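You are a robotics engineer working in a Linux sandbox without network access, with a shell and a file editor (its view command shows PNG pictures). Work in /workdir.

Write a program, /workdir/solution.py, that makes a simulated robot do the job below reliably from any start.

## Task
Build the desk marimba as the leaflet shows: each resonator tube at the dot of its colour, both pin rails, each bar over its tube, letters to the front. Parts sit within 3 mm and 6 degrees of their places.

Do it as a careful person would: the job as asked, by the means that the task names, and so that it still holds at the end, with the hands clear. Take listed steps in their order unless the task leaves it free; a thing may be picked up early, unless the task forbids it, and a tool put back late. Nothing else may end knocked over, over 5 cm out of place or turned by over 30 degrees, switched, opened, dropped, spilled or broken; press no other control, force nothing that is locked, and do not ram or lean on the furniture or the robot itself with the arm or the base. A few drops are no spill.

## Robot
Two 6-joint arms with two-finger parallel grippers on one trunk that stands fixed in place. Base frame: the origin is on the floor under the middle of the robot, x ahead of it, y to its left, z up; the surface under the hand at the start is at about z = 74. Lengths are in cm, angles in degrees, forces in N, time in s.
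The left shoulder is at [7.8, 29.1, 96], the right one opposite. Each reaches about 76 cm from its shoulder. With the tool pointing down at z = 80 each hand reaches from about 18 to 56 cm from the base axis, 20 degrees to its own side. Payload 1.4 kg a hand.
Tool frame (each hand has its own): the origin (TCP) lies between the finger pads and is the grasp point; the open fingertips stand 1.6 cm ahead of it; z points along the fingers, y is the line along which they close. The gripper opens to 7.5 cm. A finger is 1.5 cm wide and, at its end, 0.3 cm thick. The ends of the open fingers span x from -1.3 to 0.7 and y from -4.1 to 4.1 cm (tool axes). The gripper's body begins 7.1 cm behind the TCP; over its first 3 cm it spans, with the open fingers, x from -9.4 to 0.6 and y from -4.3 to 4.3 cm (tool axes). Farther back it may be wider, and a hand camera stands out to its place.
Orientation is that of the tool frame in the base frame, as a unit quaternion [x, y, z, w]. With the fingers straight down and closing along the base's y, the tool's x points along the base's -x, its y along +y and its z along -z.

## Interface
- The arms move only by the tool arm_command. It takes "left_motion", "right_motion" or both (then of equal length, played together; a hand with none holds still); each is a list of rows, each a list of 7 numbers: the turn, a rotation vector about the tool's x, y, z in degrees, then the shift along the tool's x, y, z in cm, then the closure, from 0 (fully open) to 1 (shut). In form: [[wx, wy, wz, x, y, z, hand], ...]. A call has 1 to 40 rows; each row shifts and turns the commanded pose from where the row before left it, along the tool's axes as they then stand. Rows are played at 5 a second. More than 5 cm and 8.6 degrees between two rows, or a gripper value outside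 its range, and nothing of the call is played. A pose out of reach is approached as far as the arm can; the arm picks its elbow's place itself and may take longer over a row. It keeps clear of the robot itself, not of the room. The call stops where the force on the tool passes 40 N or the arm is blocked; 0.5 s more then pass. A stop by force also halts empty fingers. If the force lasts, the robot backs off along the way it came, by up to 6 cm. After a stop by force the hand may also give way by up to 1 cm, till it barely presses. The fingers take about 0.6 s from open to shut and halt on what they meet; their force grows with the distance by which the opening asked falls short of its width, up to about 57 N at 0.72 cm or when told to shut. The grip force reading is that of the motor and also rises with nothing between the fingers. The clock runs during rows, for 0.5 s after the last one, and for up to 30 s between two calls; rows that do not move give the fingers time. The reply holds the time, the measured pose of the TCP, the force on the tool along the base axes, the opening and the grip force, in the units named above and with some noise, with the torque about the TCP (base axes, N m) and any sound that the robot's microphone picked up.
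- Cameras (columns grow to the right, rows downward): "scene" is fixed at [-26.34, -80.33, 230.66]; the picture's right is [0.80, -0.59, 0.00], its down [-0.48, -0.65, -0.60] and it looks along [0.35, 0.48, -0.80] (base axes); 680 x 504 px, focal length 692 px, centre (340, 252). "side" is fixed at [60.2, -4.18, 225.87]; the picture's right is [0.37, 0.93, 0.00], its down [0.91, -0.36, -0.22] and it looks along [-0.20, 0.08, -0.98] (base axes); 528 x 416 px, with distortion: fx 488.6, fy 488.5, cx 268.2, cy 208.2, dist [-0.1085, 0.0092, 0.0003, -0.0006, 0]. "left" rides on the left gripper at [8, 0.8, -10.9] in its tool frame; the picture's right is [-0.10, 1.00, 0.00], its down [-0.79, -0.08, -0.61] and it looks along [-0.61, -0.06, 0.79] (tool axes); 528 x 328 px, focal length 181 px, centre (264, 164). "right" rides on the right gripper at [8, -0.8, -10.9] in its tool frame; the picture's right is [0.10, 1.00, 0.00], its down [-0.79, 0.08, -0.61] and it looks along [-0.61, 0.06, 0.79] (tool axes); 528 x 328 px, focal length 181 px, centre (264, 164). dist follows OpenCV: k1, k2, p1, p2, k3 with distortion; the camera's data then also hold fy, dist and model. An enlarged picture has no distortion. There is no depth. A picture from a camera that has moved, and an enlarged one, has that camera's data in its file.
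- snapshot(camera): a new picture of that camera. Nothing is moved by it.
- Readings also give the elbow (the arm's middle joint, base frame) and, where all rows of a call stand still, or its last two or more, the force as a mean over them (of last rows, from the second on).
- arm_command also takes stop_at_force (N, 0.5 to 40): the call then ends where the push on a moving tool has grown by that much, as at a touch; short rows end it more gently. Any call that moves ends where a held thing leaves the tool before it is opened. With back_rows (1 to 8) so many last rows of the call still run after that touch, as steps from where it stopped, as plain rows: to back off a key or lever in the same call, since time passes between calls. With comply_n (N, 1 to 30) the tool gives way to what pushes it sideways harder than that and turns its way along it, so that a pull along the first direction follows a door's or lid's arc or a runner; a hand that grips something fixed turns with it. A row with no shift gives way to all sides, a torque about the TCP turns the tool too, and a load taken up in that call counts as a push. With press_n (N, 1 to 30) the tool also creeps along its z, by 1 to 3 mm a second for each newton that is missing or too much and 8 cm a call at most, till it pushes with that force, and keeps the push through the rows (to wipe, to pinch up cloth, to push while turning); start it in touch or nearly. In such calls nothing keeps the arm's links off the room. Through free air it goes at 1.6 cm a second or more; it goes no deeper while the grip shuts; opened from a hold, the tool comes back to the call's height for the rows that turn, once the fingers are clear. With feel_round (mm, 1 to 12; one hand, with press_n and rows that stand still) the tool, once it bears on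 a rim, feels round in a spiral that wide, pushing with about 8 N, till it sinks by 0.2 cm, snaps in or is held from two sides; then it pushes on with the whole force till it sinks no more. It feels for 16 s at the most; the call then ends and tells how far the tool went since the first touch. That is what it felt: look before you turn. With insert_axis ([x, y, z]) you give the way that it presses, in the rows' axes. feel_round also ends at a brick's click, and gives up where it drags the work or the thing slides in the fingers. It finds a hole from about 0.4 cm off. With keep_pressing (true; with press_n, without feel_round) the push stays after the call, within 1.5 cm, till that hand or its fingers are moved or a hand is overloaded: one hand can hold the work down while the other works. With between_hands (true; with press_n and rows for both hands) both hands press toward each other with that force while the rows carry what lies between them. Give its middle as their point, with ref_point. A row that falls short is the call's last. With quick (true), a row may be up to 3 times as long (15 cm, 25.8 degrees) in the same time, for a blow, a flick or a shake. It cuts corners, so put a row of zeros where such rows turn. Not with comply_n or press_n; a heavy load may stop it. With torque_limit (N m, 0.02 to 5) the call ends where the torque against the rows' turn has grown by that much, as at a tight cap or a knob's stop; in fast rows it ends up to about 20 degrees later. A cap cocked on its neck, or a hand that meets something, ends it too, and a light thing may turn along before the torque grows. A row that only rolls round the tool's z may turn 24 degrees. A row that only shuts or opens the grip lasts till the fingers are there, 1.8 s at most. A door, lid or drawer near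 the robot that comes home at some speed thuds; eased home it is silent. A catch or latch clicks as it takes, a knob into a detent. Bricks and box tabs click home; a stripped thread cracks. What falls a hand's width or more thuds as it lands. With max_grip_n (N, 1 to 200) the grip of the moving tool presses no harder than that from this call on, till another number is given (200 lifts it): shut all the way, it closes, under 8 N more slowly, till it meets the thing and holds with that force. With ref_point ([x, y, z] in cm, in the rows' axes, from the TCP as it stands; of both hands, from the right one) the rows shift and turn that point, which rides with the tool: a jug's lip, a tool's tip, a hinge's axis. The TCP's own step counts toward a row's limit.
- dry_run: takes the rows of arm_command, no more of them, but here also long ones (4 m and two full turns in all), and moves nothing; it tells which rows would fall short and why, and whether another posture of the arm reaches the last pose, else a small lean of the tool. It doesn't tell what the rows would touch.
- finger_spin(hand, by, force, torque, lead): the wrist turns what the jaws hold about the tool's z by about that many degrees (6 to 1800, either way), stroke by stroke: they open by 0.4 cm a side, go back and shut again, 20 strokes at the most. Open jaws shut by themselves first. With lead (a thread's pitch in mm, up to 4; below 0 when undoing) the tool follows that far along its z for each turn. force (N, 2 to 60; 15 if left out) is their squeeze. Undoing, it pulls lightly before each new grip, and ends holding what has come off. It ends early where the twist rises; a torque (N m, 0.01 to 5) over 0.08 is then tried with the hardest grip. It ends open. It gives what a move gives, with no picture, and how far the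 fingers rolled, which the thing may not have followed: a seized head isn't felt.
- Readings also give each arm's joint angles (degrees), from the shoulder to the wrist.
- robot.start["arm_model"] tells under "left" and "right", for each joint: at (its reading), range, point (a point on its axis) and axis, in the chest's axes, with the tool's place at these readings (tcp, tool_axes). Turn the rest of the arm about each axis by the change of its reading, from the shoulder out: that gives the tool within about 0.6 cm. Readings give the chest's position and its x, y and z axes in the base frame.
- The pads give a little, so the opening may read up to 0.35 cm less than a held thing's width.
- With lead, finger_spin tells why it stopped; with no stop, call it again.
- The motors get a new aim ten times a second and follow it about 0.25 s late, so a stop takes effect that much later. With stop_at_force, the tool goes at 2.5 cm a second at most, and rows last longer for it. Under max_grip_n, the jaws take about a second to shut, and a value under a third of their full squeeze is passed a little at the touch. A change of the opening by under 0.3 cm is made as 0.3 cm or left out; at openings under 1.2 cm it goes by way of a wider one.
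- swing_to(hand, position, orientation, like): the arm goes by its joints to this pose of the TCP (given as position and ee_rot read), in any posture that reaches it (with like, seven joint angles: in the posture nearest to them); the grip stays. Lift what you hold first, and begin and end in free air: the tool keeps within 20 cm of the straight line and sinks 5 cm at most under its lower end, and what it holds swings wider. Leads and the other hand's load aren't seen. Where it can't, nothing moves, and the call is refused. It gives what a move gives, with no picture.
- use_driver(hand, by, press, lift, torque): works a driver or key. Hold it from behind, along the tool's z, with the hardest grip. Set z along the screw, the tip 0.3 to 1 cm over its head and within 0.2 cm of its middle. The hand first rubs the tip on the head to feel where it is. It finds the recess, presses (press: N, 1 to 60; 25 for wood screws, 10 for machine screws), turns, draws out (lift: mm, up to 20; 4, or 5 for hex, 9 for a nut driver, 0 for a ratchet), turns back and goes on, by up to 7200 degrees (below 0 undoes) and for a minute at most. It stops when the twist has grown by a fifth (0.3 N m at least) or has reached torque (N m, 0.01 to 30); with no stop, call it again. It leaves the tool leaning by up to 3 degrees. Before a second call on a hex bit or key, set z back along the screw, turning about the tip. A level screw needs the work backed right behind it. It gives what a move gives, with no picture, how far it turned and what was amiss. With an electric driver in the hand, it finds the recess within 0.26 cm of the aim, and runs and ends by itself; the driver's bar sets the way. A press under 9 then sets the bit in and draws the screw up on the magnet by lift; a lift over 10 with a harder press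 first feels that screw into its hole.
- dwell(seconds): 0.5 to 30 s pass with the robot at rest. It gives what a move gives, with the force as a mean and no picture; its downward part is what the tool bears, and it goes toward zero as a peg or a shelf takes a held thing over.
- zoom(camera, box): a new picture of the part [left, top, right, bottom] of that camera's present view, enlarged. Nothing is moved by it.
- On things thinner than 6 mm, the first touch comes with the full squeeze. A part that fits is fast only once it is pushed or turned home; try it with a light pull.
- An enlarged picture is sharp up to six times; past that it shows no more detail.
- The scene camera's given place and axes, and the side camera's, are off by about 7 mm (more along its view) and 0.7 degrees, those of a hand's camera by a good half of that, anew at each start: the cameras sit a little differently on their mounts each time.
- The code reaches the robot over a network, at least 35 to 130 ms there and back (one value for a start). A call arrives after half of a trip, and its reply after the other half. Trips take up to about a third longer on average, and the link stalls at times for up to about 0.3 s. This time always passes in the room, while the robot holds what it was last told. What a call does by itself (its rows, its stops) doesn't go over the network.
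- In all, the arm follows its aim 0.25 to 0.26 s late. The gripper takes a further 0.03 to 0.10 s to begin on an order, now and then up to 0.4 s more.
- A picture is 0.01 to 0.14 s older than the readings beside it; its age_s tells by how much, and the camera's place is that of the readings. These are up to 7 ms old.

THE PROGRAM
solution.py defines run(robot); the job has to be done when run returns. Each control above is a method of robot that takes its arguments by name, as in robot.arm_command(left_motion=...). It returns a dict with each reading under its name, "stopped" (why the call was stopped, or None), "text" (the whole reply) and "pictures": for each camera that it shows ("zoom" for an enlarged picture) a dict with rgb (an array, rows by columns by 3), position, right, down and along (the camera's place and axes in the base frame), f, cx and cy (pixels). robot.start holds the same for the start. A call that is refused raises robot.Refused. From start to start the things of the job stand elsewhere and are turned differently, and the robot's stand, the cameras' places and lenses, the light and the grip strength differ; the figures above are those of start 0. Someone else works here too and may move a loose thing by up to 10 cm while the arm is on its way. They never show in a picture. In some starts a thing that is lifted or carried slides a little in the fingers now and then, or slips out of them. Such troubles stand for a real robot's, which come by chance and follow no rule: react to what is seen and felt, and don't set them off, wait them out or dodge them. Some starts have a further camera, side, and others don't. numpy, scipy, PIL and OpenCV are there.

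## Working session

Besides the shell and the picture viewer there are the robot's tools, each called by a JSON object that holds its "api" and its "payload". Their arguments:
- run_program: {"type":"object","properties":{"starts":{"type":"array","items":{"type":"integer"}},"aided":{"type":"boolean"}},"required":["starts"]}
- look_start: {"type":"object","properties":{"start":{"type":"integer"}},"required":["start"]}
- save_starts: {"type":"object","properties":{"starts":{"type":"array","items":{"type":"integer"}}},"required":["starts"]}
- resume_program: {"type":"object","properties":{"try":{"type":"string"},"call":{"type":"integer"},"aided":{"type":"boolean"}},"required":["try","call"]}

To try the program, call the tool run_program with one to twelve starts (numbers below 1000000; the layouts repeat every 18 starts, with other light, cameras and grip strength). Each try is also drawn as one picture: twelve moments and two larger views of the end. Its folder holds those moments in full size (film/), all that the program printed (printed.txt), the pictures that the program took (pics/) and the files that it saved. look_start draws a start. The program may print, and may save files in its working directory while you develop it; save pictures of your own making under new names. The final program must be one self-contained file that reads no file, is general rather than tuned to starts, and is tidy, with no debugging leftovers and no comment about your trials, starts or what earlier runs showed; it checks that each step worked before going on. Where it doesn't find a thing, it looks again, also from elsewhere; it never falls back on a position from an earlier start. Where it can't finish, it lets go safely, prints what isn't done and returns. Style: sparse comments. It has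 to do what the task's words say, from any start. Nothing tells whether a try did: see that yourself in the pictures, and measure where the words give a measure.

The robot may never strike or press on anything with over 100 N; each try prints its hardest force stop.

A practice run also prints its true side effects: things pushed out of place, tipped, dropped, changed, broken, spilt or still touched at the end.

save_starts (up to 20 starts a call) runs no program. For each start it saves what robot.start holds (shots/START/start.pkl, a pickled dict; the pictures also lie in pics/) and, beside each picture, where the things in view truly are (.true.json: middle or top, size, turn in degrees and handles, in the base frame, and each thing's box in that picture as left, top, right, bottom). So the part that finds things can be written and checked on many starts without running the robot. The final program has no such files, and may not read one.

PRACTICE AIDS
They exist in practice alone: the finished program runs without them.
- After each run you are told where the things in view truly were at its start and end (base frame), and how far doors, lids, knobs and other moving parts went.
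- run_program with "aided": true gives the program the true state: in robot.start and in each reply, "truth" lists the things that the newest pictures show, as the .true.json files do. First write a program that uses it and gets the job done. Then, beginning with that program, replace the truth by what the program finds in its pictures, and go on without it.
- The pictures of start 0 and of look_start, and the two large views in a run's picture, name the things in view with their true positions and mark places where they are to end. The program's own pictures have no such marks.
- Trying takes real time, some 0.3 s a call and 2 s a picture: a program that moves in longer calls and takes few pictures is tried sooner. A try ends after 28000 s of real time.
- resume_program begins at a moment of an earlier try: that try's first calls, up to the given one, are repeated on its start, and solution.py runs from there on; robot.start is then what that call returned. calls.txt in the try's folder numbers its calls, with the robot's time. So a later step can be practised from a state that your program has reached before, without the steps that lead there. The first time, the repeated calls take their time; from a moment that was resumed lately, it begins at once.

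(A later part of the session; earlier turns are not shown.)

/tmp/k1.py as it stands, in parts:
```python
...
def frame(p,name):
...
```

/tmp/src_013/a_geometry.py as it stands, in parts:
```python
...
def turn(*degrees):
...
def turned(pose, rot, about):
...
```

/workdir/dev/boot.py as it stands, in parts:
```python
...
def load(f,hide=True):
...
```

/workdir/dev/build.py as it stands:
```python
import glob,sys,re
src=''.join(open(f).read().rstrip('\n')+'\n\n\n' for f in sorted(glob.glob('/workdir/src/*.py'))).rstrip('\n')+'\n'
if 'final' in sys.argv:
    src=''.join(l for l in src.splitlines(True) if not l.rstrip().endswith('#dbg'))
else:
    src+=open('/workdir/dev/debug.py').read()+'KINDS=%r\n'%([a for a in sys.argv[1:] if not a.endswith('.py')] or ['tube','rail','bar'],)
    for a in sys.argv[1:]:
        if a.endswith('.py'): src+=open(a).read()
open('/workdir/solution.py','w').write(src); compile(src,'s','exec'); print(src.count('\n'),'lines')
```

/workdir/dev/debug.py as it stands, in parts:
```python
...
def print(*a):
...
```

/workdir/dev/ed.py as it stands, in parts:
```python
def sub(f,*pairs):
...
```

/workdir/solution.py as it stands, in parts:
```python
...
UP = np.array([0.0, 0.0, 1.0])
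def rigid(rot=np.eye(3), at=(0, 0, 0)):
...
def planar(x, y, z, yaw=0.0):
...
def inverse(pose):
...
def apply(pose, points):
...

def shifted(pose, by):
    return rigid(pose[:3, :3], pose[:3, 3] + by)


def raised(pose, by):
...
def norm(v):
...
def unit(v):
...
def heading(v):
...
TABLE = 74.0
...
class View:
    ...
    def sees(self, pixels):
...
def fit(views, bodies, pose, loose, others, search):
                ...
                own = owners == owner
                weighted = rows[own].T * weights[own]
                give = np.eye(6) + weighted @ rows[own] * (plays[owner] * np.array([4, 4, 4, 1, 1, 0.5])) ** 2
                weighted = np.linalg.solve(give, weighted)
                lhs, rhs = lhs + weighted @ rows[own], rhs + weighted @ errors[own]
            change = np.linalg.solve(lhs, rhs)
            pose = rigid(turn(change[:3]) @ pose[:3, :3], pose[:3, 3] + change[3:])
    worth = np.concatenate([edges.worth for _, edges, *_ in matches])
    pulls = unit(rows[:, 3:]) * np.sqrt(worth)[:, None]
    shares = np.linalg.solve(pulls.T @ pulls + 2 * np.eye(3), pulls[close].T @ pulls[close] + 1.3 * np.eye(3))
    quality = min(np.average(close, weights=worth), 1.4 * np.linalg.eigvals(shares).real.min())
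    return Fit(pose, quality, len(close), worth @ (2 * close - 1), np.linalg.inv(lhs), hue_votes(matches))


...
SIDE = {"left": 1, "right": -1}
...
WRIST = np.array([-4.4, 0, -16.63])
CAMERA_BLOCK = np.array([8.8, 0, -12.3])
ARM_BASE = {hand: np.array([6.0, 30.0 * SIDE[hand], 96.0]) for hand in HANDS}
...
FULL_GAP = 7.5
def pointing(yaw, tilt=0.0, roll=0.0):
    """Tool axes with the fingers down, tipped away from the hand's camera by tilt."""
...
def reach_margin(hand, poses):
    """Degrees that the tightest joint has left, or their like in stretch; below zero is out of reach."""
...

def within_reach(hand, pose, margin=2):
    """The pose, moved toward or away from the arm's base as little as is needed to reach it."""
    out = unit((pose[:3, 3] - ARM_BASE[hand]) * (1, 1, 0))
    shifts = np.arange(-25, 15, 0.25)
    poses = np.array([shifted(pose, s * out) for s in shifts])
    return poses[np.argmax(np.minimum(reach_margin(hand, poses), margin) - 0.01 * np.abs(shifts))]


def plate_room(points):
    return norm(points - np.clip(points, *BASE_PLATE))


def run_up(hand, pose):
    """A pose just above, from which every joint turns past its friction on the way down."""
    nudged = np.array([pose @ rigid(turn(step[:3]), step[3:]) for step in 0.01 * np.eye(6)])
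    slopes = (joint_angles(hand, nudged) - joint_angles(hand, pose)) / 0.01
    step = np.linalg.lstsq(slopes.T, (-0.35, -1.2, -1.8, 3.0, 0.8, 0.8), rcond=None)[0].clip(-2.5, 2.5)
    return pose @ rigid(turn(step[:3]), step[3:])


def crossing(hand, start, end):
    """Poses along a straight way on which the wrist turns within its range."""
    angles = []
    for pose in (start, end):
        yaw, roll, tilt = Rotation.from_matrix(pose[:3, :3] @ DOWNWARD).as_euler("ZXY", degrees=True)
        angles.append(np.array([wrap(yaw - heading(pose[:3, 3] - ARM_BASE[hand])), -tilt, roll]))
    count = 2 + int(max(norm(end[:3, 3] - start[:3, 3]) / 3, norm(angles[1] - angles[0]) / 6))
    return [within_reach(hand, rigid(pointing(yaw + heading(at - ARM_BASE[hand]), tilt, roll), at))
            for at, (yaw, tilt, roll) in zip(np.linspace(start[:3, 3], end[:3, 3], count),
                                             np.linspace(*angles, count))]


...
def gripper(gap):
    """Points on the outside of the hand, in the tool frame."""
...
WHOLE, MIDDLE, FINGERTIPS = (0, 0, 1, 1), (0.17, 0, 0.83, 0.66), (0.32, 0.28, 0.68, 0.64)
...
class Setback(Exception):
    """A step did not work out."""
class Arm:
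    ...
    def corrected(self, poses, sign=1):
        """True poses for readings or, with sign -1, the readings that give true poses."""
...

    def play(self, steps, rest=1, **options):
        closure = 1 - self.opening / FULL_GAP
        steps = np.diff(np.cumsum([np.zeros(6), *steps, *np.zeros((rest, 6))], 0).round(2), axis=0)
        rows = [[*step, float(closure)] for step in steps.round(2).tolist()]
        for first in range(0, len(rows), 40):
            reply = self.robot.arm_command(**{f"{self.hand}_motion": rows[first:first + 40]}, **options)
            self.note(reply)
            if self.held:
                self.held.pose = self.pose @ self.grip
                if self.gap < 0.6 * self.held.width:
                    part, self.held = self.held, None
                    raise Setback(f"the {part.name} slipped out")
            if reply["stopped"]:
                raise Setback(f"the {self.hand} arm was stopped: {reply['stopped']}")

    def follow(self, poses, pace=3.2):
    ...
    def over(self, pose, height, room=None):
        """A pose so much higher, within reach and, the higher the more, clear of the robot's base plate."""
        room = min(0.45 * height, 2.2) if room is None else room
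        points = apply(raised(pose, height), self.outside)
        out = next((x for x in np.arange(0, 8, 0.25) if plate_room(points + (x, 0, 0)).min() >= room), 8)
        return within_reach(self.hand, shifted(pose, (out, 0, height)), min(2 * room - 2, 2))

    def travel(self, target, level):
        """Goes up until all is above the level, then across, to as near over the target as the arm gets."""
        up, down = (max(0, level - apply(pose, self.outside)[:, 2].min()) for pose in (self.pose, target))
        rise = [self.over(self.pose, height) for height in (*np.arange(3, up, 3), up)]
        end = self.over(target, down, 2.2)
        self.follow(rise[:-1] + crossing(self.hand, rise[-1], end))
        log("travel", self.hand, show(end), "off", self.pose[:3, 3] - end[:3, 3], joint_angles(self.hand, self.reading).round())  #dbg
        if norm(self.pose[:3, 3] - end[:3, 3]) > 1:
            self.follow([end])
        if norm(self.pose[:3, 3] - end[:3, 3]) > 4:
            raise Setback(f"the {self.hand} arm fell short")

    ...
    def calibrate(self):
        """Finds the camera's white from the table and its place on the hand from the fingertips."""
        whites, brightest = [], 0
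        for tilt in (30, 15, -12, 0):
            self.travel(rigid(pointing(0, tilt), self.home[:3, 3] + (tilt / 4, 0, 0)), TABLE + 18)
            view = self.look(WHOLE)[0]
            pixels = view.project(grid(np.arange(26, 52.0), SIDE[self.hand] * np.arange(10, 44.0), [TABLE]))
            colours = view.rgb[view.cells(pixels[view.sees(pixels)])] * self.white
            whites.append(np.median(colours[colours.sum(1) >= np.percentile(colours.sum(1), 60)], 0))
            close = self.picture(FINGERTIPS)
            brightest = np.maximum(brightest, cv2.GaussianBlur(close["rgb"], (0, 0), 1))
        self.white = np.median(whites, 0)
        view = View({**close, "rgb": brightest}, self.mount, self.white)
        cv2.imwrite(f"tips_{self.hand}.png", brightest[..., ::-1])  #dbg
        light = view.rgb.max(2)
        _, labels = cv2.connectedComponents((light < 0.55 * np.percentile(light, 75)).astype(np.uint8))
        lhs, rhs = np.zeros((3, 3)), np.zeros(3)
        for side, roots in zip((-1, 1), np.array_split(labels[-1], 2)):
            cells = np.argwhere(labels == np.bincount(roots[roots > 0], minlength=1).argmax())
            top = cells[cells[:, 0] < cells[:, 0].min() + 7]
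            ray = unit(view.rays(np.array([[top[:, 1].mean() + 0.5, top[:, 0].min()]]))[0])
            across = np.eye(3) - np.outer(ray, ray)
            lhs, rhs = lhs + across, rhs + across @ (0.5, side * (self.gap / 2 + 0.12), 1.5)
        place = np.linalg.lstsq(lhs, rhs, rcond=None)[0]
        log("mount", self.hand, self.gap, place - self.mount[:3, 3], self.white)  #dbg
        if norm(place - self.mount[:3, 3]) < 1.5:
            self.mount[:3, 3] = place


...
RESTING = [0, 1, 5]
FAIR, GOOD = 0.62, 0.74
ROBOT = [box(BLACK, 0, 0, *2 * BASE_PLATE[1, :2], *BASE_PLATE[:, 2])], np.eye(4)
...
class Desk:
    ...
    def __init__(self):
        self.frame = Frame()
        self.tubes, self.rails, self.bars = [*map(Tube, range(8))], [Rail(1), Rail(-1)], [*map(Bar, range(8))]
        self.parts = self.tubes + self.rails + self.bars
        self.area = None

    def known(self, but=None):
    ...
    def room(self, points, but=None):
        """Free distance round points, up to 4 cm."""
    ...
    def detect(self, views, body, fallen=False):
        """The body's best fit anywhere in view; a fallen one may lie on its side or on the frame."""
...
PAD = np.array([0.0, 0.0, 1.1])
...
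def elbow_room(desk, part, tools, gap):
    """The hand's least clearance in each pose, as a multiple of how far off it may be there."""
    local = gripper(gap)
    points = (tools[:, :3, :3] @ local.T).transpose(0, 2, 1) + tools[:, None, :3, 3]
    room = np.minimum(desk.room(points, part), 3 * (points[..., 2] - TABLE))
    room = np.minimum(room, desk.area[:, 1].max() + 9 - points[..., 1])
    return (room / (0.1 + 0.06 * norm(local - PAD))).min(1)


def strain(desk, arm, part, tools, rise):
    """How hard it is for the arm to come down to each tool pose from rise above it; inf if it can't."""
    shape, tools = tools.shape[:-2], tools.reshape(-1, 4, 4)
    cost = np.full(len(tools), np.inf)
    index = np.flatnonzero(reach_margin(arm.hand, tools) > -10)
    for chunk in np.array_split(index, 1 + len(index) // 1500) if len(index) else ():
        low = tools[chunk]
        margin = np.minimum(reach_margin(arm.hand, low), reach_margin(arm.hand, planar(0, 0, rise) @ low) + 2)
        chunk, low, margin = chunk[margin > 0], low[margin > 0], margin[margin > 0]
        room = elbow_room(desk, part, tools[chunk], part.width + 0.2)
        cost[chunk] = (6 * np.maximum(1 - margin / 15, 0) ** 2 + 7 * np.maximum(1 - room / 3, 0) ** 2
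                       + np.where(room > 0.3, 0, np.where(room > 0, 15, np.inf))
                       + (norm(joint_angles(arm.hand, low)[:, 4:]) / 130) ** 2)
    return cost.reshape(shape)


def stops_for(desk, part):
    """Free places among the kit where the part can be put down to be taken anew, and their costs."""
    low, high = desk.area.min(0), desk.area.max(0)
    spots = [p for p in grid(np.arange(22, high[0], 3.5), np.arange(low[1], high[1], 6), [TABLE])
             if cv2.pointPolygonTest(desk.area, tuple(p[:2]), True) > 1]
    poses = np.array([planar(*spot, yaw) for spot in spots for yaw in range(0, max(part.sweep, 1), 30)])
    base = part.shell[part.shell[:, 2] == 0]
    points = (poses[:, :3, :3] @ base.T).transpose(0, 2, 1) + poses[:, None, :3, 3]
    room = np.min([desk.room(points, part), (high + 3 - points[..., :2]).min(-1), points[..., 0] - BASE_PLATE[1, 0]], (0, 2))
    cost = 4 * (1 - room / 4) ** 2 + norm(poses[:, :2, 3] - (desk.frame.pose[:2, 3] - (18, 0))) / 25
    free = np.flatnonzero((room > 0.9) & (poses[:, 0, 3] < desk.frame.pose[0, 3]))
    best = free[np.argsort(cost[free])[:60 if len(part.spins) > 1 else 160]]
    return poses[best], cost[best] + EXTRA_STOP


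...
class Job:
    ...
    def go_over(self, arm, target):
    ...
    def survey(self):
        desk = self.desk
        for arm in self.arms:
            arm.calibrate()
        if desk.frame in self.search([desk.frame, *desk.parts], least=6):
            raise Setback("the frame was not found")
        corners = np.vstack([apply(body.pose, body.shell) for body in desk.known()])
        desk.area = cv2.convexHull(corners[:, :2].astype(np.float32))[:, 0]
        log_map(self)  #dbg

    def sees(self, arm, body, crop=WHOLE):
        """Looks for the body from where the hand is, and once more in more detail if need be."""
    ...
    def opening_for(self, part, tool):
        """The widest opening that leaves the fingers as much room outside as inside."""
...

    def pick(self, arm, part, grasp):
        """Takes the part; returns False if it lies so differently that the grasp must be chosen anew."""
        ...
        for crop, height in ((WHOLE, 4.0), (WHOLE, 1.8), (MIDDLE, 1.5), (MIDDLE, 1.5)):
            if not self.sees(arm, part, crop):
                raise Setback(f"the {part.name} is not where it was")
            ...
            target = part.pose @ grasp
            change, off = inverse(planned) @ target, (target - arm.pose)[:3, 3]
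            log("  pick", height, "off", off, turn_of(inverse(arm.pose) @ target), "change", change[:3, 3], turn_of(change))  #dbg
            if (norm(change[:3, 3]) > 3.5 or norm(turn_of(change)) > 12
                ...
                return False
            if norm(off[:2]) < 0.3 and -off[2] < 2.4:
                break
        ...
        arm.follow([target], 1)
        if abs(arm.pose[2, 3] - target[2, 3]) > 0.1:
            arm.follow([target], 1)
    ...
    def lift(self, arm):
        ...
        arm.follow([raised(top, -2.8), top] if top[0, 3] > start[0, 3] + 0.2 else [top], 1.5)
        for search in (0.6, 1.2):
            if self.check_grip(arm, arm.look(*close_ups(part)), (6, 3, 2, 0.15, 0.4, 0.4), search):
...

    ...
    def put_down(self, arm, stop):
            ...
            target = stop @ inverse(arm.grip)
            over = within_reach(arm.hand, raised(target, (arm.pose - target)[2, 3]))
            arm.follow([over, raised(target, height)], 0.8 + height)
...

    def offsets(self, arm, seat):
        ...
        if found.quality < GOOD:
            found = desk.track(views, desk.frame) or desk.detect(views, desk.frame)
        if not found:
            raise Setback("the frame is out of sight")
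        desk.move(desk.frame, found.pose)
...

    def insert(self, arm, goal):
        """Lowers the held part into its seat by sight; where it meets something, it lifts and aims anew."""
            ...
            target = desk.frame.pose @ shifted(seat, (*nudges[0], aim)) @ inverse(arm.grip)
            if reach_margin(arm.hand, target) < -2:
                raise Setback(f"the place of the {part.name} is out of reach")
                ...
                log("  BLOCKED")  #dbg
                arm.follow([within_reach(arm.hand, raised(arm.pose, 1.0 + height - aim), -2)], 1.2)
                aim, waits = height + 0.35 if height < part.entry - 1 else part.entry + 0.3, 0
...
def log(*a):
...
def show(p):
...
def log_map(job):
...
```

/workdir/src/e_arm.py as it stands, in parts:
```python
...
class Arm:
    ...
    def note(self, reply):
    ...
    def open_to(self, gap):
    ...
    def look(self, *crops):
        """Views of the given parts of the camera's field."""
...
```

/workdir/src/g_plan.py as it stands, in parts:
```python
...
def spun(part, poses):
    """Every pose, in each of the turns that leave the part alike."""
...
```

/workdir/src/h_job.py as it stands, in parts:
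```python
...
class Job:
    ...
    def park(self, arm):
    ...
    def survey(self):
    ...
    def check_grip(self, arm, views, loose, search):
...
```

View /tmp/a.png

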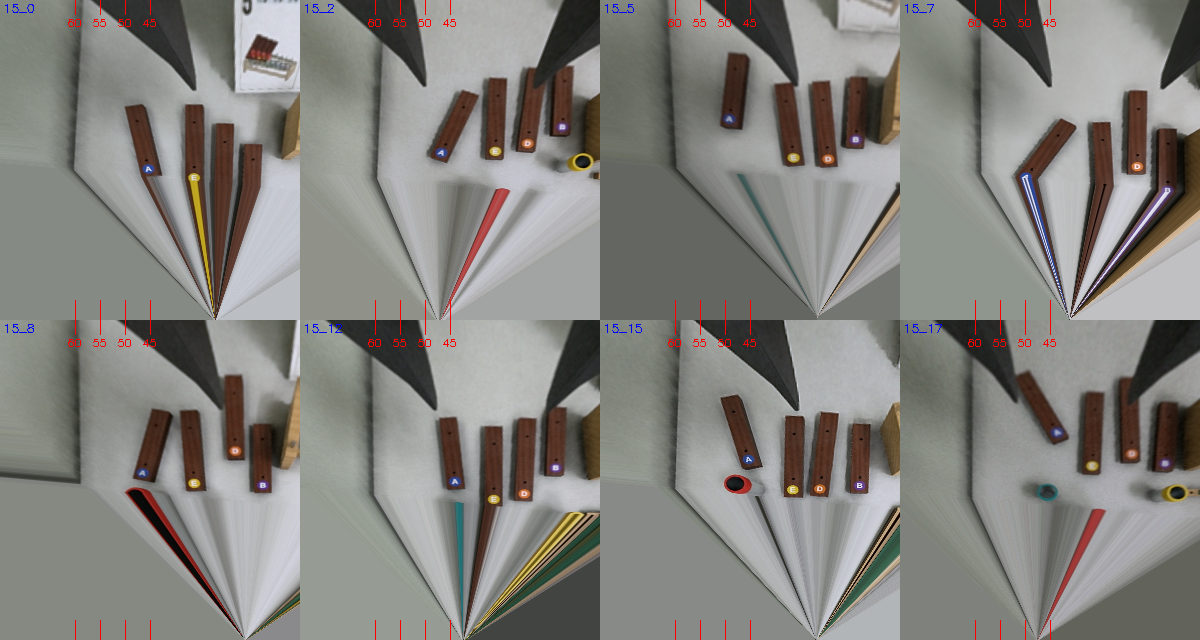

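```bash
cd /workdir; dev/lg 15_15 478 483 150 | grep -v "missed\|TEXT\|observe"; python3 dev/calls.py 15_15 482 484 | cut -c1-420; python3 - <<'E'
import pickle,glob
for f in sorted(glob.glob('runs/015*/rec.pkl')):
  s,rec=pickle.load(open(f,'rb'))
  for i,(n,k,r) in enumerate(rec):
    for l in r['text'].splitlines():
        if 'out of reach' in l: h=l.split()[0]; print(f[9:16],i+1,h,l[53:230],r[h+'_position'],r[h+'_joint angles'])
E
python3 dev/ov.py 15_5 2 1 685:frame 724:frame; cp /tmp/a.png /tmp/b.png; python3 dev/ov.py 15_17 2 1 652:pink 654:frame; python3 -c "
import cv2,numpy as np
a,b=cv2.imread('/tmp/a.png'),cv2.imread('/tmp/b.png');print(a.shape,b.shape);cv2.imwrite('/tmp/a.png',np.vstack([b,a]))"
```

```text
478 sits front rail .89/782 0 [-.02 -.01 .05] [-.05 -.01 .08]
478 sits rear rail .91/992 0 [. -.01 .05] [-.04 -.01 .06]
478 ===== red bar
478 plan red bar right (50.3 -22.4 76.0 y3 t-0 r0) total 8.1 here .1 seat inf
479 travel left (26.0 38.0 98.0 y-0 t-0 r0) off [-.23 -.08 .15] [18. -6. 111. 73. . 17.]
480 travel right (50.3 -22.4 89.7 y3 t-0 r0) off [-.08 -.16 -.22] [9. 61. 33. 88. 1. 5.]
481 pick 4.0 off [-.26 1.72 -14.09] [.55 3.15 2.56] change [.26 1.57 .] [. . 1.39]
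483 pick 1.8 off [.73 1.72 -13.29] [.37 1.21 2.46] change [-.55 1.58 .] [. . 1.43]
482 right 6 rows [ 0.69  3.01  2.56  0.14  1.73 -0.    0.31] [-0.1  -0.3  -0.01 -0.21  0.02  2.43  0.31] [-0.08 -0.24  0.   -0.2   0.01  2.45  0.31] [-0.07 -0.19  0.   -0.19  0.    2.46  0.31] [-0.06 -0.16  0.   -0.18  0.    2.48  0.31] [0.   0.   0.   0.   0.   0.   0.31]
482 position [49.99, -22.53, 89.17] ft_force [-2.4, -1.2, -0.1] wrist_torque [0.0, -0.06, -0.01] finger_gap 5.17 grasp_force 0.1 joint angles [8.9, 61.0, 0.0, 33.1, 88.2, 89.4, 5.0] elbow [30.78, -26.09, 108.8] t 662.0 None
484 right 10 rows [ 0.45  1.18  2.46 -0.35  1.6   0.02  0.31] [-0.03  0.    0.   -0.34  0.05  1.43  0.31] [-0.03 -0.01  0.   -0.33  0.05  1.43  0.31] [-0.04 -0.01  0.   -0.09  0.    1.45  0.31] [-0.03 -0.01  0.   -0.09  0.    1.45  0.31] [-0.03 -0.02  0.   -0.08  0.    1.45  0.31]
484 position [49.5, -22.18, 88.8] ft_force [5.7, 1.4, 0.6] wrist_torque [0.01, 0.03, 0.03] finger_gap 5.17 grasp_force 0.1 joint angles [9.4, 60.3, 0.0, 35.6, 87.4, 89.4, 6.1] elbow [30.61, -25.91, 109.09] t 663.5 None
start0/ 319 left can: row 1 (row 1: the arm would meet the robot's body; short by 0.4 cm and 0.0 degrees) [20.6, -16.44, 79.99] [68.2, 59.7, 0.0, 55.9, 69.0, 63.0, -103.5]
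start0/ 320 left can: row 1 (row 1: the arm would meet the robot's body; short by 0.6 cm and 0.0 degrees) [20.6, -16.45, 79.89] [68.2, 59.9, 0.0, 55.8, 69.1, 63.0, -103.5]
start12 65 left can: row 16 (row 16: joint 4 at its end (1 is at the shoulder); short by 0.6 cm and 0.0 degrees) [49.89, 13.85, 94.87] [21.0, 53.1, 0.0, 33.4, 86.3, 83.0, -37.2]
start12 134 left can: row 23 (row 23: joint 4 at its end (1 is at the shoulder); short by 0.8 cm and 3.0 degrees) [47.2, 6.54, 93.17] [24.1, 50.3, 0.0, 43.6, 87.6, 89.2, 98.7]
start15 482 right  can: row 1 (row 1: joint 4 at its end (1 is at the shoulder); short by 1.7 cm and 4.0 degrees) [49.99, -22.53, 89.17] [8.9, 61.0, 0.0, 33.1, 88.2, 89.4, 5.0]
start15 484 right  can: row 1 (row 1: joint 4 at its end (1 is at the shoulder); short by 1.3 cm and 2.0 degrees) [49.5, -22.18, 88.8] [9.4, 60.3, 0.0, 35.6, 87.4, 89.4, 6.1]
start15 486 right  can: row 1 (row 1: joint 4 at its end (1 is at the shoulder); short by 0.9 cm and 1.0 degrees) [49.81, -21.7, 89.01] [9.7, 60.9, 0.0, 33.7, 87.8, 89.3, 7.5]
start15 488 right  can: row 1 (row 1: joint 4 at its end (1 is at the shoulder); short by 0.8 cm and 1.0 degrees) [49.86, -21.42, 89.02] [10.0, 61.2, 0.0, 33.2, 88.0, 89.3, 7.9]
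start15 492 right  can: row 1 (row 1: joint 4 at its end (1 is at the shoulder); short by 1.2 cm and 1.0 degrees) [49.76, -20.8, 88.28] [10.7, 61.7, 0.0, 33.9, 87.1, 89.5, 9.4]
start15 493 right  can: row 1 (row 1: joint 4 at its end (1 is at the shoulder); short by 0.7 cm and 0.0 degrees) [49.52, -20.84, 88.87] [10.7, 61.4, 0.0, 33.3, 88.4, 89.5, 9.4]
start8/ 98 left can: row 1 (row 1: joint 4 at its end (1 is at the shoulder); short by 0.8 cm and 1.0 degrees) [27.06, -15.41, 88.95] [60.2, 60.4, 0.0, 34.4, 87.5, 89.9, 102.3]
start8/ 106 left can: row 3 (row 3: joint 4 at its end (1 is at the shoulder); short by 1.1 cm and 1.0 degrees) [27.59, -14.36, 90.71] [59.3, 56.5, 0.0, 37.6, 87.2, 90.8, 101.1]
start8/ 107 left can: row 15 (row 15: joint 4 at its end (1 is at the shoulder); short by 3.1 cm and 6.0 degrees) [47.43, 23.47, 94.12] [12.1, 47.3, 0.0, 47.0, 87.4, 89.6, -32.9]
start8/ 139 left can: row 18 (row 18: joint 4 at its end (1 is at the shoulder); short by 1.0 cm and 2.0 degrees) [47.78, 21.97, 92.93] [14.5, 49.0, 0.0, 46.8, 86.3, 90.4, -36.2]
start8/ 863 left can: row 12 (row 12: the arm can't take that pose from this posture; short by 0.9 cm and 1.0 degrees) [51.74, 0.85, 91.71] [33.5, 64.7, 0.0, 19.5, 76.7, 102.1, 36.6]
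start8/ 864 left can: row 7 (row 7: the arm can't take that pose from this posture; short by 0.3 cm and 1.0 degrees) [51.88, 1.5, 91.08] [32.9, 65.4, 0.0, 19.4, 77.3, 102.7, 38.5]
start8/ 865 left can: row 1 (row 1: the arm can't take that pose from this posture; short by 0.3 cm and 1.0 degrees) [51.81, 1.54, 90.93] [32.9, 65.4, 0.0, 19.6, 77.4, 102.7, 38.6]
start8/ 1083 left can: row 13 (row 13: joint 4 at its end (1 is at the shoulder); short by 1.1 cm and 1.0 degrees) [48.24, 12.55, 99.23] [22.3, 45.9, 0.0, 36.1, 87.0, 99.3, 39.4]
start8/ 1088 left can: row 2 (row 2: joint 4 at its end (1 is at the shoulder); short by 0.9 cm and 3.0 degrees) [48.35, 13.38, 98.58] [21.5, 46.9, 0.0, 35.9, 87.8, 100.1, 41.1]
start8/ 1089 left can: row 1 (row 1: joint 4 at its end (1 is at the shoulder); short by 0.9 cm and 2.0 degrees) [48.31, 13.59, 98.4] [21.4, 46.6, 0.0, 36.7, 87.6, 100.4, 41.4]
start8/ 1098 left can: row 8 (row 8: joint 4 at its end (1 is at the shoulder); short by 0.8 cm and 3.0 degrees) [48.87, 13.11, 98.96] [21.4, 46.9, 0.0, 35.1, 86.7, 99.0, 38.9]
start8/ 1122 left can: row 13 (row 13: joint 4 at its end (1 is at the shoulder); short by 1.0 cm and 1.0 degrees) [48.39, 13.54, 98.86] [21.1, 46.4, 0.0, 36.2, 87.4, 99.1, 38.6]
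start8/ 1146 left can: row 13 (row 13: joint 4 at its end (1 is at the shoulder); short by 1.0 cm and 1.0 degrees) [48.56, 13.47, 99.05] [21.1, 45.8, 0.0, 36.8, 86.5, 99.1, 38.1]
start8/ 1167 left can: row 6 (row 6: joint 4 at its end (1 is at the shoulder); short by 0.9 cm and 2.0 degrees) [49.49, 12.32, 97.87] [22.8, 49.4, 0.0, 33.1, 86.7, 101.9, 42.8]
start8/ 1168 left can: row 1 (row 1: joint 4 at its end (1 is at the shoulder); short by 0.9 cm and 2.0 degrees) [49.01, 12.59, 98.09] [22.6, 48.1, 0.0, 35.0, 86.6, 101.6, 42.3]
start8/ 1192 left can: row 13 (row 13: joint 4 at its end (1 is at the shoulder); short by 0.9 cm and 1.0 degrees) [48.53, 13.13, 98.75] [21.4, 46.3, 0.0, 36.7, 86.4, 98.7, 38.6]
start8/ 1213 left can: row 6 (row 6: joint 4 at its end (1 is at the shoulder); short by 1.8 cm and 3.0 degrees) [49.87, 12.42, 97.57] [23.1, 50.1, 0.0, 32.5, 86.7, 104.2, 45.0]
start8/ 1214 left can: row 1 (row 1: joint 4 at its end (1 is at the shoulder); short by 1.5 cm and 3.0 degrees) [49.48, 12.8, 97.79] [22.4, 49.6, 0.0, 32.9, 87.5, 102.9, 44.5]
start8/ 1223 left can: row 19 (row 19: joint 4 at its end (1 is at the shoulder); short by 0.7 cm and 3.0 degrees) [48.46, 13.21, 98.78] [21.3, 46.3, 0.0, 36.5, 86.9, 98.8, 39.0]
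(328, 1056, 3) (328, 1056, 3)
```

View /tmp/a.png

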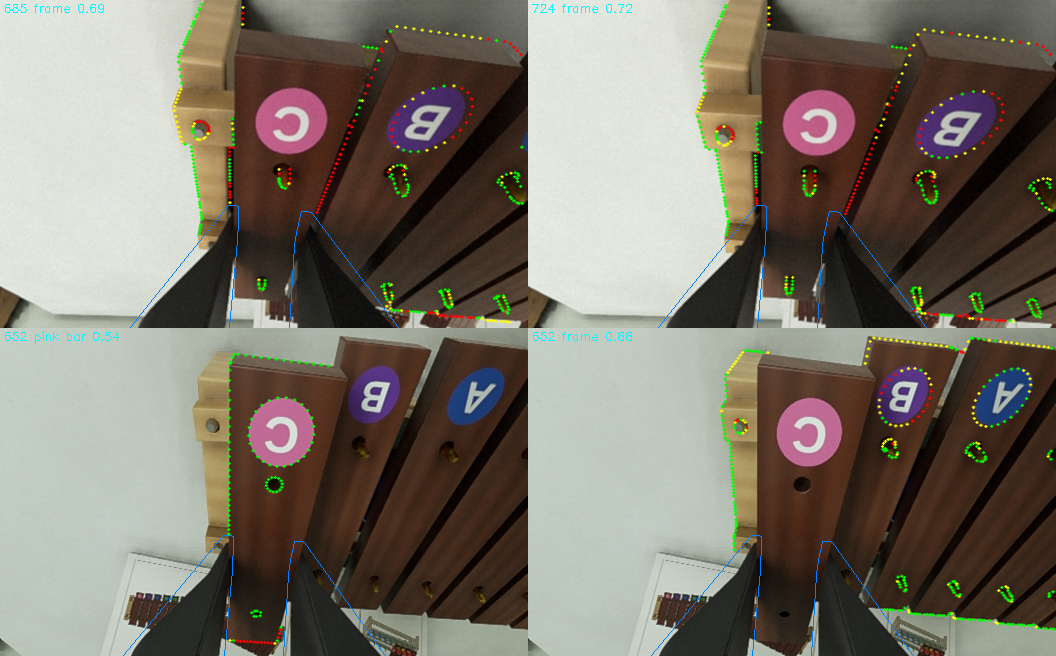

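```bash
cd /workdir; cp -r src /tmp/src_015; cat dev/ed.py; cat > /tmp/e.py <<'E'
exec(open('/workdir/dev/ed.py').read())
sub('c','''    pulls = unit(rows[:, 3:]) * np.sqrt(worth)[:, None]
    shares = np.linalg.solve(pulls.T @ pulls + 2 * np.eye(3), pulls[close].T @ pulls[close] + 1.3 * np.eye(3))
''','''    pulls = unit(rows[:, 3:])[:, :2] * np.sqrt(worth)[:, None]
    shares = np.linalg.solve(pulls.T @ pulls + 2 * np.eye(2), pulls[close].T @ pulls[close] + 1.3 * np.eye(2))
''')
sub('d',('def within_reach','def plate_room'),'',
'''def run_up(''','''def sight_room(tools, spots):
    """By how much the hand camera's line of sight to a spot passes the robot's base plate."""
    eyes = tools[..., :3, 3] + tools[..., :3, :3] @ CAMERA_BLOCK
    return np.min([plate_room(eyes + share * (spots - eyes)) for share in np.linspace(0.1, 0.8, 12)], 0)


def run_up(''',
'''    return [within_reach(hand, rigid(pointing(yaw + heading(at - ARM_BASE[hand]), tilt, roll), at))
''','''    return [rigid(pointing(yaw + heading(at - ARM_BASE[hand]), tilt, roll), at)
''')
sub('e','''    def play(self''','''    def margin(self, poses):
        """Both the true joints and their readings have to stay in range."""
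        return np.minimum(reach_margin(self.hand, poses), reach_margin(self.hand, self.corrected(poses, -1)))

    def within_reach(self, pose, margin=2):
        """The pose, moved toward or away from the arm's base as little as is needed to reach it."""
        out = unit((pose[:3, 3] - ARM_BASE[self.hand]) * (1, 1, 0))
        shifts = np.arange(-25, 25, 0.25)
        poses = np.array([shifted(pose, s * out) for s in shifts])
        return poses[np.argmax(np.minimum(self.margin(poses), margin) - 0.01 * np.abs(shifts))]

    def play(self''',
'within_reach(self.hand, shifted(pose, (out','self.within_reach(shifted(pose, (out',
'self.follow(rise[:-1] + crossing(self.hand, rise[-1], end))','self.follow([*rise[:-1], *map(self.within_reach, crossing(self.hand, rise[-1], end))])',
'''        for tilt in (30, 15, -12, 0):
            self.travel(rigid(pointing(0, tilt), self.home[:3, 3] + (tilt / 4, 0, 0)), TABLE + 18)
''','''        for tilt, inward in ((30, 15), (-12, 15), (15, 7), (0, 0)):
            place = self.home[:3, 3] + (tilt / 4, -SIDE[self.hand] * inward, 0)
            self.travel(rigid(pointing(0, tilt), place), TABLE + 18)
''',
'''(light < 0.55 * np.percentile(light, 75))''','''(light < np.percentile(light, (8, 60)) @ (0.6, 0.4))''',
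'''[:3, 3]) < 1.5:''','''[:3, 3]) < 1.3:''')
sub('f','''        self.area = None
''','''        self.area = self.wall = None
''','''FAIR, GOOD''','''DESK_WIDTH = 120.0
FAIR, GOOD''')
sub('g','''    room = np.minimum(room, desk.area[:, 1].max() + 9 - points[..., 1])
    return (room / (0.1 + 0.06 * norm(local - PAD))).min(1)
''','''    room = np.minimum(room, desk.wall - 1 - points[..., 1])
    wrist = desk.wall - 9.5 - carry(tools, [WRIST])[:, 0, 1]
    plate = 0.3 + 4 * plate_room(carry(tools, gripper(FULL_GAP))).min(1)
    return np.min([(room / (0.1 + 0.06 * norm(local - PAD))).min(1), wrist, plate], 0)
''','''    points = (tools[:, :3, :3] @ local.T).transpose(0, 2, 1) + tools[:, None, :3, 3]
''','''    points = carry(tools, local)
''','''    points = (poses[:, :3, :3] @ base.T).transpose(0, 2, 1) + poses[:, None, :3, 3]
''','''    points = carry(poses, base)
''','''np.minimum(reach_margin(arm.hand, low), reach_margin(arm.hand, planar(0, 0, rise) @ low) + 2)''','''np.minimum(arm.margin(low), arm.margin(planar(0, 0, rise) @ low) + 2)''',
'''                       + (norm(joint''','''                       + 2 * (sight_room(planar(0, 0, 2) @ low, low[:, :3, 3] - 3 * UP) < 0.8)
                       + (norm(joint''')
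sub('a','''def shifted(''','''def carry(poses, points):
    """The points as each of the poses carries them."""
    return np.asarray(points) @ poses[:, :3, :3].transpose(0, 2, 1) + poses[:, None, :3, 3]


def shifted(''')
sub('h','''        log_map(self)''','''        desk.wall = desk.frame.pose[1, 3] + DESK_WIDTH / 2
        log_map(self)''',
('    def pick(self','            if not self.sees(arm, part, crop)'),'''    def vantage(self, arm, part, tool, height):
        """A pose over the tool pose or, if the robot's base plate hides the part from there, farther out."""
        over = arm.over(tool, height)
        poses = np.array([shifted(over, (out, 0, 0)) for out in np.arange(0, 14, 0.1)])
        first = np.argmax(np.minimum(sight_room(poses, tool[:3, 3] - 3 * UP), 0.8))
        pose = poses[first]
        while first and self.desk.room(apply(pose, arm.outside), part).min() < min(0.03 * first, 0.7):
            pose = raised(pose, 0.3)
        return arm.within_reach(pose, 0) if first else over

    def pick(self, arm, part, grasp):
        """Takes the part; returns False if it lies so differently that the grasp must be chosen anew."""
        desk, planned = self.desk, part.pose @ grasp
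        self.go_over(arm, self.vantage(arm, part, planned, 8))
        for crop, height in ((WHOLE, 4.0), (WHOLE, 1.7), *3 * [(MIDDLE, 1.7)]):
''',
('            change, off = inverse(planned)','            log("  pick"'),'''            change = inverse(planned) @ target
            off = (self.vantage(arm, part, target, 1.7) - arm.pose)[:3, 3]
''',
('            if norm(off[:2]) < 0.3 and','        if abs(arm.pose[2, 3] - target'),'''            above = (arm.pose - target)[2, 3]
            heights = np.linspace(above, height, 2 + int(above / 4))
            if norm(off * (1, 1, 0.4)) < 0.35:
                break
            arm.opening = max(self.opening_for(part, target), part.width + 0.8)
            arm.follow([self.vantage(arm, part, target, h) for h in heights], 2.5)
        if norm((target - arm.pose)[:2, 3]) > 0.4:
            arm.follow([arm.over(target, h) for h in heights], 1.2)
        if norm((arm.over(target, 1.7) - arm.pose)[:3, 3]) > 1.2:
            raise Setback(f"the hand did not get over the {part.name}")
        arm.follow([arm.over(target, 1.4), target], 1)
''',
'''        for search in (0.6, 1.2):''','''        if sight_room(arm.pose, arm.pose[:3, 3] - 3 * UP) < 0.8:
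            arm.travel(arm.pose, self.desk.ceiling)
        for search in (0.6, 1.2):''',
'within_reach(arm.hand, raised(target, (arm','arm.within_reach(raised(target, (arm',
'within_reach(arm.hand, raised(arm.pose, 1.0','arm.within_reach(raised(arm.pose, 1.0',
'reach_margin(arm.hand, target) < -2','arm.margin(target) < -2',
'''or desk.detect(views, desk.frame)
        if not found:
''','''or desk.detect(views, desk.frame) or found
        if found.quality < 0.55:
''')
E
python3 /tmp/e.py; python3 dev/build.py; python3 - <<'E'
import pickle,glob,numpy as np,sys
sys.path.insert(0,'/workdir')
import solution as S
P=[(s['left_position'],s['right_position']) for s in (pickle.load(open(f,'rb')) for f in glob.glob('/workdir/shots/*/start.pkl'))]
P=np.array(P); print(P.min(0),P.max(0))
s,rec=pickle.load(open('runs/015_start0/rec.pkl','rb'))
r=rec[319][2]; T=S.rigid(S.Rotation.from_quat(r['left_ee_rot']).as_matrix(),r['left_position']); print(S.show(T),r['left_finger_gap'])
for g in (3.8,r['left_finger_gap'],7.5): print(g,S.plate_room(S.apply(T,S.gripper(g))).min())
E
```

```text
def sub(f,*pairs):
    import glob
    f=glob.glob('/workdir/src/'+f+'_*.py')[0] if len(f)==1 else f
    s=open(f).read()
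    for a,b in zip(pairs[::2],pairs[1::2]):
        if isinstance(a,tuple):
            i=s.index(a[0]); j=s.index(a[1],i) if a[1] else len(s); s=s[:i]+(b[:-len(a[1])] if a[1] and b.endswith(a[1]) else b)+s[j:]
        else:
            assert a in s,a; s=s.replace(a,b)
    open(f,'w').write(s)
1521 lines
[[ 26.09   8.01  98.69]
 [ 26.35 -30.1   98.98]] [[ 34.93  43.51 102.95]
 [ 32.47  -1.11 101.62]]
(20.6 -16.4 79.9 y-170 t27 r1) 4.87
3.8 1.3162280499884957
4.87 1.22401638934193
7.5 0.9973652982199894
```

```bash
cd /workdir; sed -i 's/plate = 0.3 + 4 \* plate_room/plate = 0.3 + 1.5 * plate_room/' src/g_plan.py; cat > /tmp/x.py <<'E'
def _run(robot):
    job = Job(robot); job.survey(); desk = job.desk; L, R = job.arms
    def snap(arm, what):
        log("SNAP", what, arm.gap, arm.force); arm.look(WHOLE)
    def ease(arm, n):
        r = robot.arm_command(**{f"{arm.hand}_motion": [[0,0,0,0,0,0,1]]*6}, max_grip_n=n); arm.note(r); log("grip force", n, r[f"{arm.hand}_grasp_force"], arm.gap)
    def attempt(f):
        try: f()
        except Exception: print(traceback.format_exc()[-300:])
        for arm in job.arms:
            try: arm.held = None; arm.open_to(arm.gap + 1); job.park(arm)
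            except Exception: pass
    def bar():
        part = desk.bars[2]; rot = pointing(90, 10); hold = np.array([0, part.high[1] - 1.6, .85])
        while not job.pick(L, part, rigid(rot, hold - rot @ PAD)): pass
        snap(L, "bar 40")
        for n in (15, 8, 5, 3, 2, 1):
            ease(L, n); snap(L, f"bar {n}"); job.check_grip(L, L.look(WHOLE), (12,2,2,.1,1,1), 1.4)
    def rail():
        part = max(desk.rails, key=lambda r: r.pose[0, 3]); part.pose = max(spun(part, [part.pose])[0], key=lambda p: p[0, 1])
        rot = pointing(90, -5); hold = np.array([0, 0, 3.8])
        while not job.pick(R, part, rigid(rot, hold - rot @ PAD)): pass
        R.follow([turned(R.pose, turn(0, -40, 0), R.pose[:3, 3])], 1.5); snap(R, "rail 40")
        for n in (15, 8, 5, 3, 2, 1):
            ease(R, n); snap(R, f"rail {n}"); job.check_grip(R, R.look(WHOLE), (12,2,2,.1,1,1), 1.4)
    def tube():
        part = desk.tubes[0]; part.pose = planar(*part.pose[:3, 3], -90); rot = pointing(90, -15)
        while not job.pick(L, part, rigid(rot, part.holds[0] - rot @ PAD)): pass
        L.follow([turned(L.pose, turn(0, -45, 0), L.pose[:3, 3])], 1.5); snap(L, "tube 40")
        for n in (8, 5, 3, 2, 1):
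            ease(L, n); snap(L, f"tube {n}"); job.check_grip(L, L.look(MIDDLE), (12,2,2,.1,1,1), 1.4)
    attempt(bar); attempt(rail); attempt(tube)
E
python3 dev/build.py /tmp/x.py
```

```text
1553 lines
```

{"api": "run_program", "payload": {"starts": [2], "aided": true}}

```text
start 2: the program ran to its end; ended at 161 s after 148 calls; force stops 0; side effects: none; picture: runs/016_start2/film.png
truly, at the start (base frame, cm): marimba frame middle [47.3, -4.7, 78.9], turned -90.0 degrees; resonator tube middle [30.7, 31.5, 77.7], turned -95.0 degrees; tone bar middle [56.5, -36.2, 74.7], turned -93.0 degrees; resonator tube middle [28.0, -30.2, 77.2], turned -76.0 degrees; tone bar middle [51.7, 25.0, 74.7], turned -94.0 degrees; resonator tube middle [38.5, 18.0, 76.8], turned -84.0 degrees; tone bar middle [49.3, 31.7, 74.7], turned -90.0 degrees; resonator tube middle [39.3, -55.1, 76.6], turned -58.0 degrees; tone bar middle [59.6, -50.7, 74.7], turned -89.0 degrees; resonator tube middle [30.5, 37.3, 76.3], turned -60.0 degrees; tone bar middle [51.5, -28.1, 74.7], turned -98.0 degrees; resonator tube middle [34.6, -32.8, 76.0], turned -109.0 degrees; tone bar middle [47.1, 39.6, 74.7], turned -109.0 degrees; resonator tube middle [29.6, 21.7, 75.7], turned -94.0 degrees; tone bar middle [54.1, 19.1, 74.7], turned -90.0 degrees; resonator tube middle [34.2, -41.2, 75.6], turned -96.0 degrees
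truly, at the end (base frame, cm): marimba frame middle [47.3, -4.7, 78.9], turned -90.0 degrees; resonator tube middle [28.9, 31.2, 75.7], turned -88.0 degrees; tone bar middle [56.5, -36.2, 74.7], turned -93.0 degrees; resonator tube middle [28.0, -30.2, 77.2], turned -76.0 degrees; tone bar middle [51.7, 25.0, 74.7], turned -94.0 degrees; resonator tube middle [38.5, 18.0, 76.8], turned -84.0 degrees; tone bar middle [49.2, 31.8, 74.7], turned -89.0 degrees; resonator tube middle [39.3, -55.1, 76.6], turned -58.0 degrees; tone bar middle [59.6, -50.7, 74.7], turned -89.0 degrees; resonator tube middle [30.5, 37.3, 76.3], turned -60.0 degrees; tone bar middle [51.5, -28.1, 74.7], turned -98.0 degrees; resonator tube middle [34.6, -32.8, 76.0], turned -109.0 degrees; tone bar middle [47.1, 39.6, 74.7], turned -109.0 degrees; resonator tube middle [29.6, 21.7, 75.7], turned -94.0 degrees; tone bar middle [54.1, 19.1, 74.7], turned -90.0 degrees; resonator tube middle [34.2, -41.2, 75.6], turned -96.0 degrees
```

```bash
cd /workdir; dev/lg 16_2 0 400 120 'mount|grip|SNAP|!!|pick|TEXT'
```

```text
12 mount left 7.49 [.1 .55 -.4] [162. 157.5 139.]
24 mount right 7.49 [-.17 -.16 -.5] [175.75 172. 155.75]
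54 pick 4.0 off [2.39 .89 -11.1] [-.38 .65 -1.41] change [-.06 .58 .01] [-.02 . -.12]
56 pick 1.7 off [.22 .28 -2.35] [.23 -.68 -.08] change [-.1 .83 .02] [-.04 -. -.22]
58 pick 1.7 off [.01 -.09 .04] [.37 .24 .39] change [-.09 .88 .02] [-.03 . -.19]
62 grip 1.00/83 [.15 .1 .05] [-.02 .02 -.04]
62 SNAP bar 40 3.34 [4.2 .5 -1.4]
64 grip force 15 17.0 3.38
64 SNAP bar 15 3.38 [6.1 -.2 -1.6]
66 grip 1.00/74 [. .05 .01] [-. .02 -.03]
67 grip force 8 10.7 3.38
67 SNAP bar 8 3.38 [.4 .3 -1.7]
69 grip 1.00/74 [1.06 .21 .17] [.02 . -.15]
70 grip force 5 5.6 3.38
70 SNAP bar 5 3.38 [2.8 .2 -1.7]
72 grip 1.00/76 [5.74 .08 .04] [. .14 -.9]
73 grip force 3 5.3 3.38
73 SNAP bar 3 3.38 [4. -.6 -.7]
75 grip 1.00/75 [.23 .01 .02] [.01 .01 -.04]
76 grip force 2 5.9 3.38
76 SNAP bar 2 3.38 [3.2 .4 -1.3]
78 grip 1.00/75 [.01 -.01 .01] [. -. .]
79 grip force 1 5.4 3.38
79 SNAP bar 1 3.38 [.6 .3 -1.6]
81 grip 1.00/76 [.1 . .02] [. -. -.02]
86 pick 4.0 off [.35 .69 -8.39] [-.03 .75 1.01] change [-.17 .54 -.01] [.01 . -.07]
88 pick 1.7 off [.14 .08 -2.35] [-.11 -.24 -.16] change [-.02 .66 -.] [.01 . -.09]
90 pick 1.7 off [-.01 -.07 .05] [-.34 -.16 -.22] change [-.06 .52 -.01] [. . -.01]
95 grip .94/850 [-.3 -.22 -.01] [-.03 . -.08]
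96 SNAP rail 40 4.41 [1.8 1.6 -1.7]
98 grip force 15 16.8 4.41
98 SNAP rail 15 4.41 [1.9 1.6 -1.6]
100 grip .88/377 [.39 -.06 -.] [-.01 .01 -.02]
101 grip force 8 11.4 4.45
101 SNAP rail 8 4.45 [1.6 1.3 -1.2]
103 grip .92/380 [-.02 -.05 -.02] [-.01 -. -.01]
104 grip force 5 6.0 4.45
104 SNAP rail 5 4.45 [.5 -.2 -.9]
106 grip .90/383 [-.06 -. -.] [-. -. .]
107 grip force 3 6.5 4.45
107 SNAP rail 3 4.45 [-.3 .4 -2.3]
109 grip .94/381 [-.18 .02 .02] [. -.01 -.]
110 grip force 2 5.5 4.45
110 SNAP rail 2 4.45 [1.4 1.5 -1.1]
112 grip .91/379 [.09 -.01 -.] [. . -.]
113 grip force 1 5.5 4.45
113 SNAP rail 1 4.45 [1.4 1.3 -2.1]
115 grip .91/382 [.02 -. -.] [-. -. .]
120 pick 4.0 off [-.83 -.24 -6.42] [.64 -.15 -.79] change [1.13 -.19 .3] [-. . .]
122 pick 1.7 off [-.21 -.13 -2.59] [1.18 -.15 .64] change [1.11 -.15 .3] [-. . .]
124 pick 1.7 off [.15 -.05 .13] [-.97 -.02 .37] change [1.09 -.28 .29] [-. . .]
128 grip .97/44 [-.24 .34 -.] [-.03 -.03 .08]
129 SNAP tube 40 3.42 [1.9 -.2 -.3]
131 grip force 8 10.8 3.46
131 SNAP tube 8 3.46 [-1.7 .1 -.6]
133 grip .84/49 [-.05 .05 .] [-.02 -.02 .04]
134 grip force 5 6.0 3.46
134 SNAP tube 5 3.46 [1.9 -.3 -.1]
136 grip .84/49 [-.02 .13 -.] [-.02 -. -.]
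137 grip force 3 6.0 3.46
137 SNAP tube 3 3.46 [1.7 -.2 -.3]
139 grip .88/50 [-.12 .2 -.] [-.03 -.01 -.01]
140 grip force 2 4.5 3.46
140 SNAP tube 2 3.46 [2.2 .1 .6]
142 grip .94/50 [-.12 .24 -.] [-.03 -.02 .01]
143 grip force 1 5.1 3.5
143 SNAP tube 1 3.5 [.6 .4 -1.2]
145 grip .94/51 [-.14 .31 -.] [-.04 -.02 .01]
```

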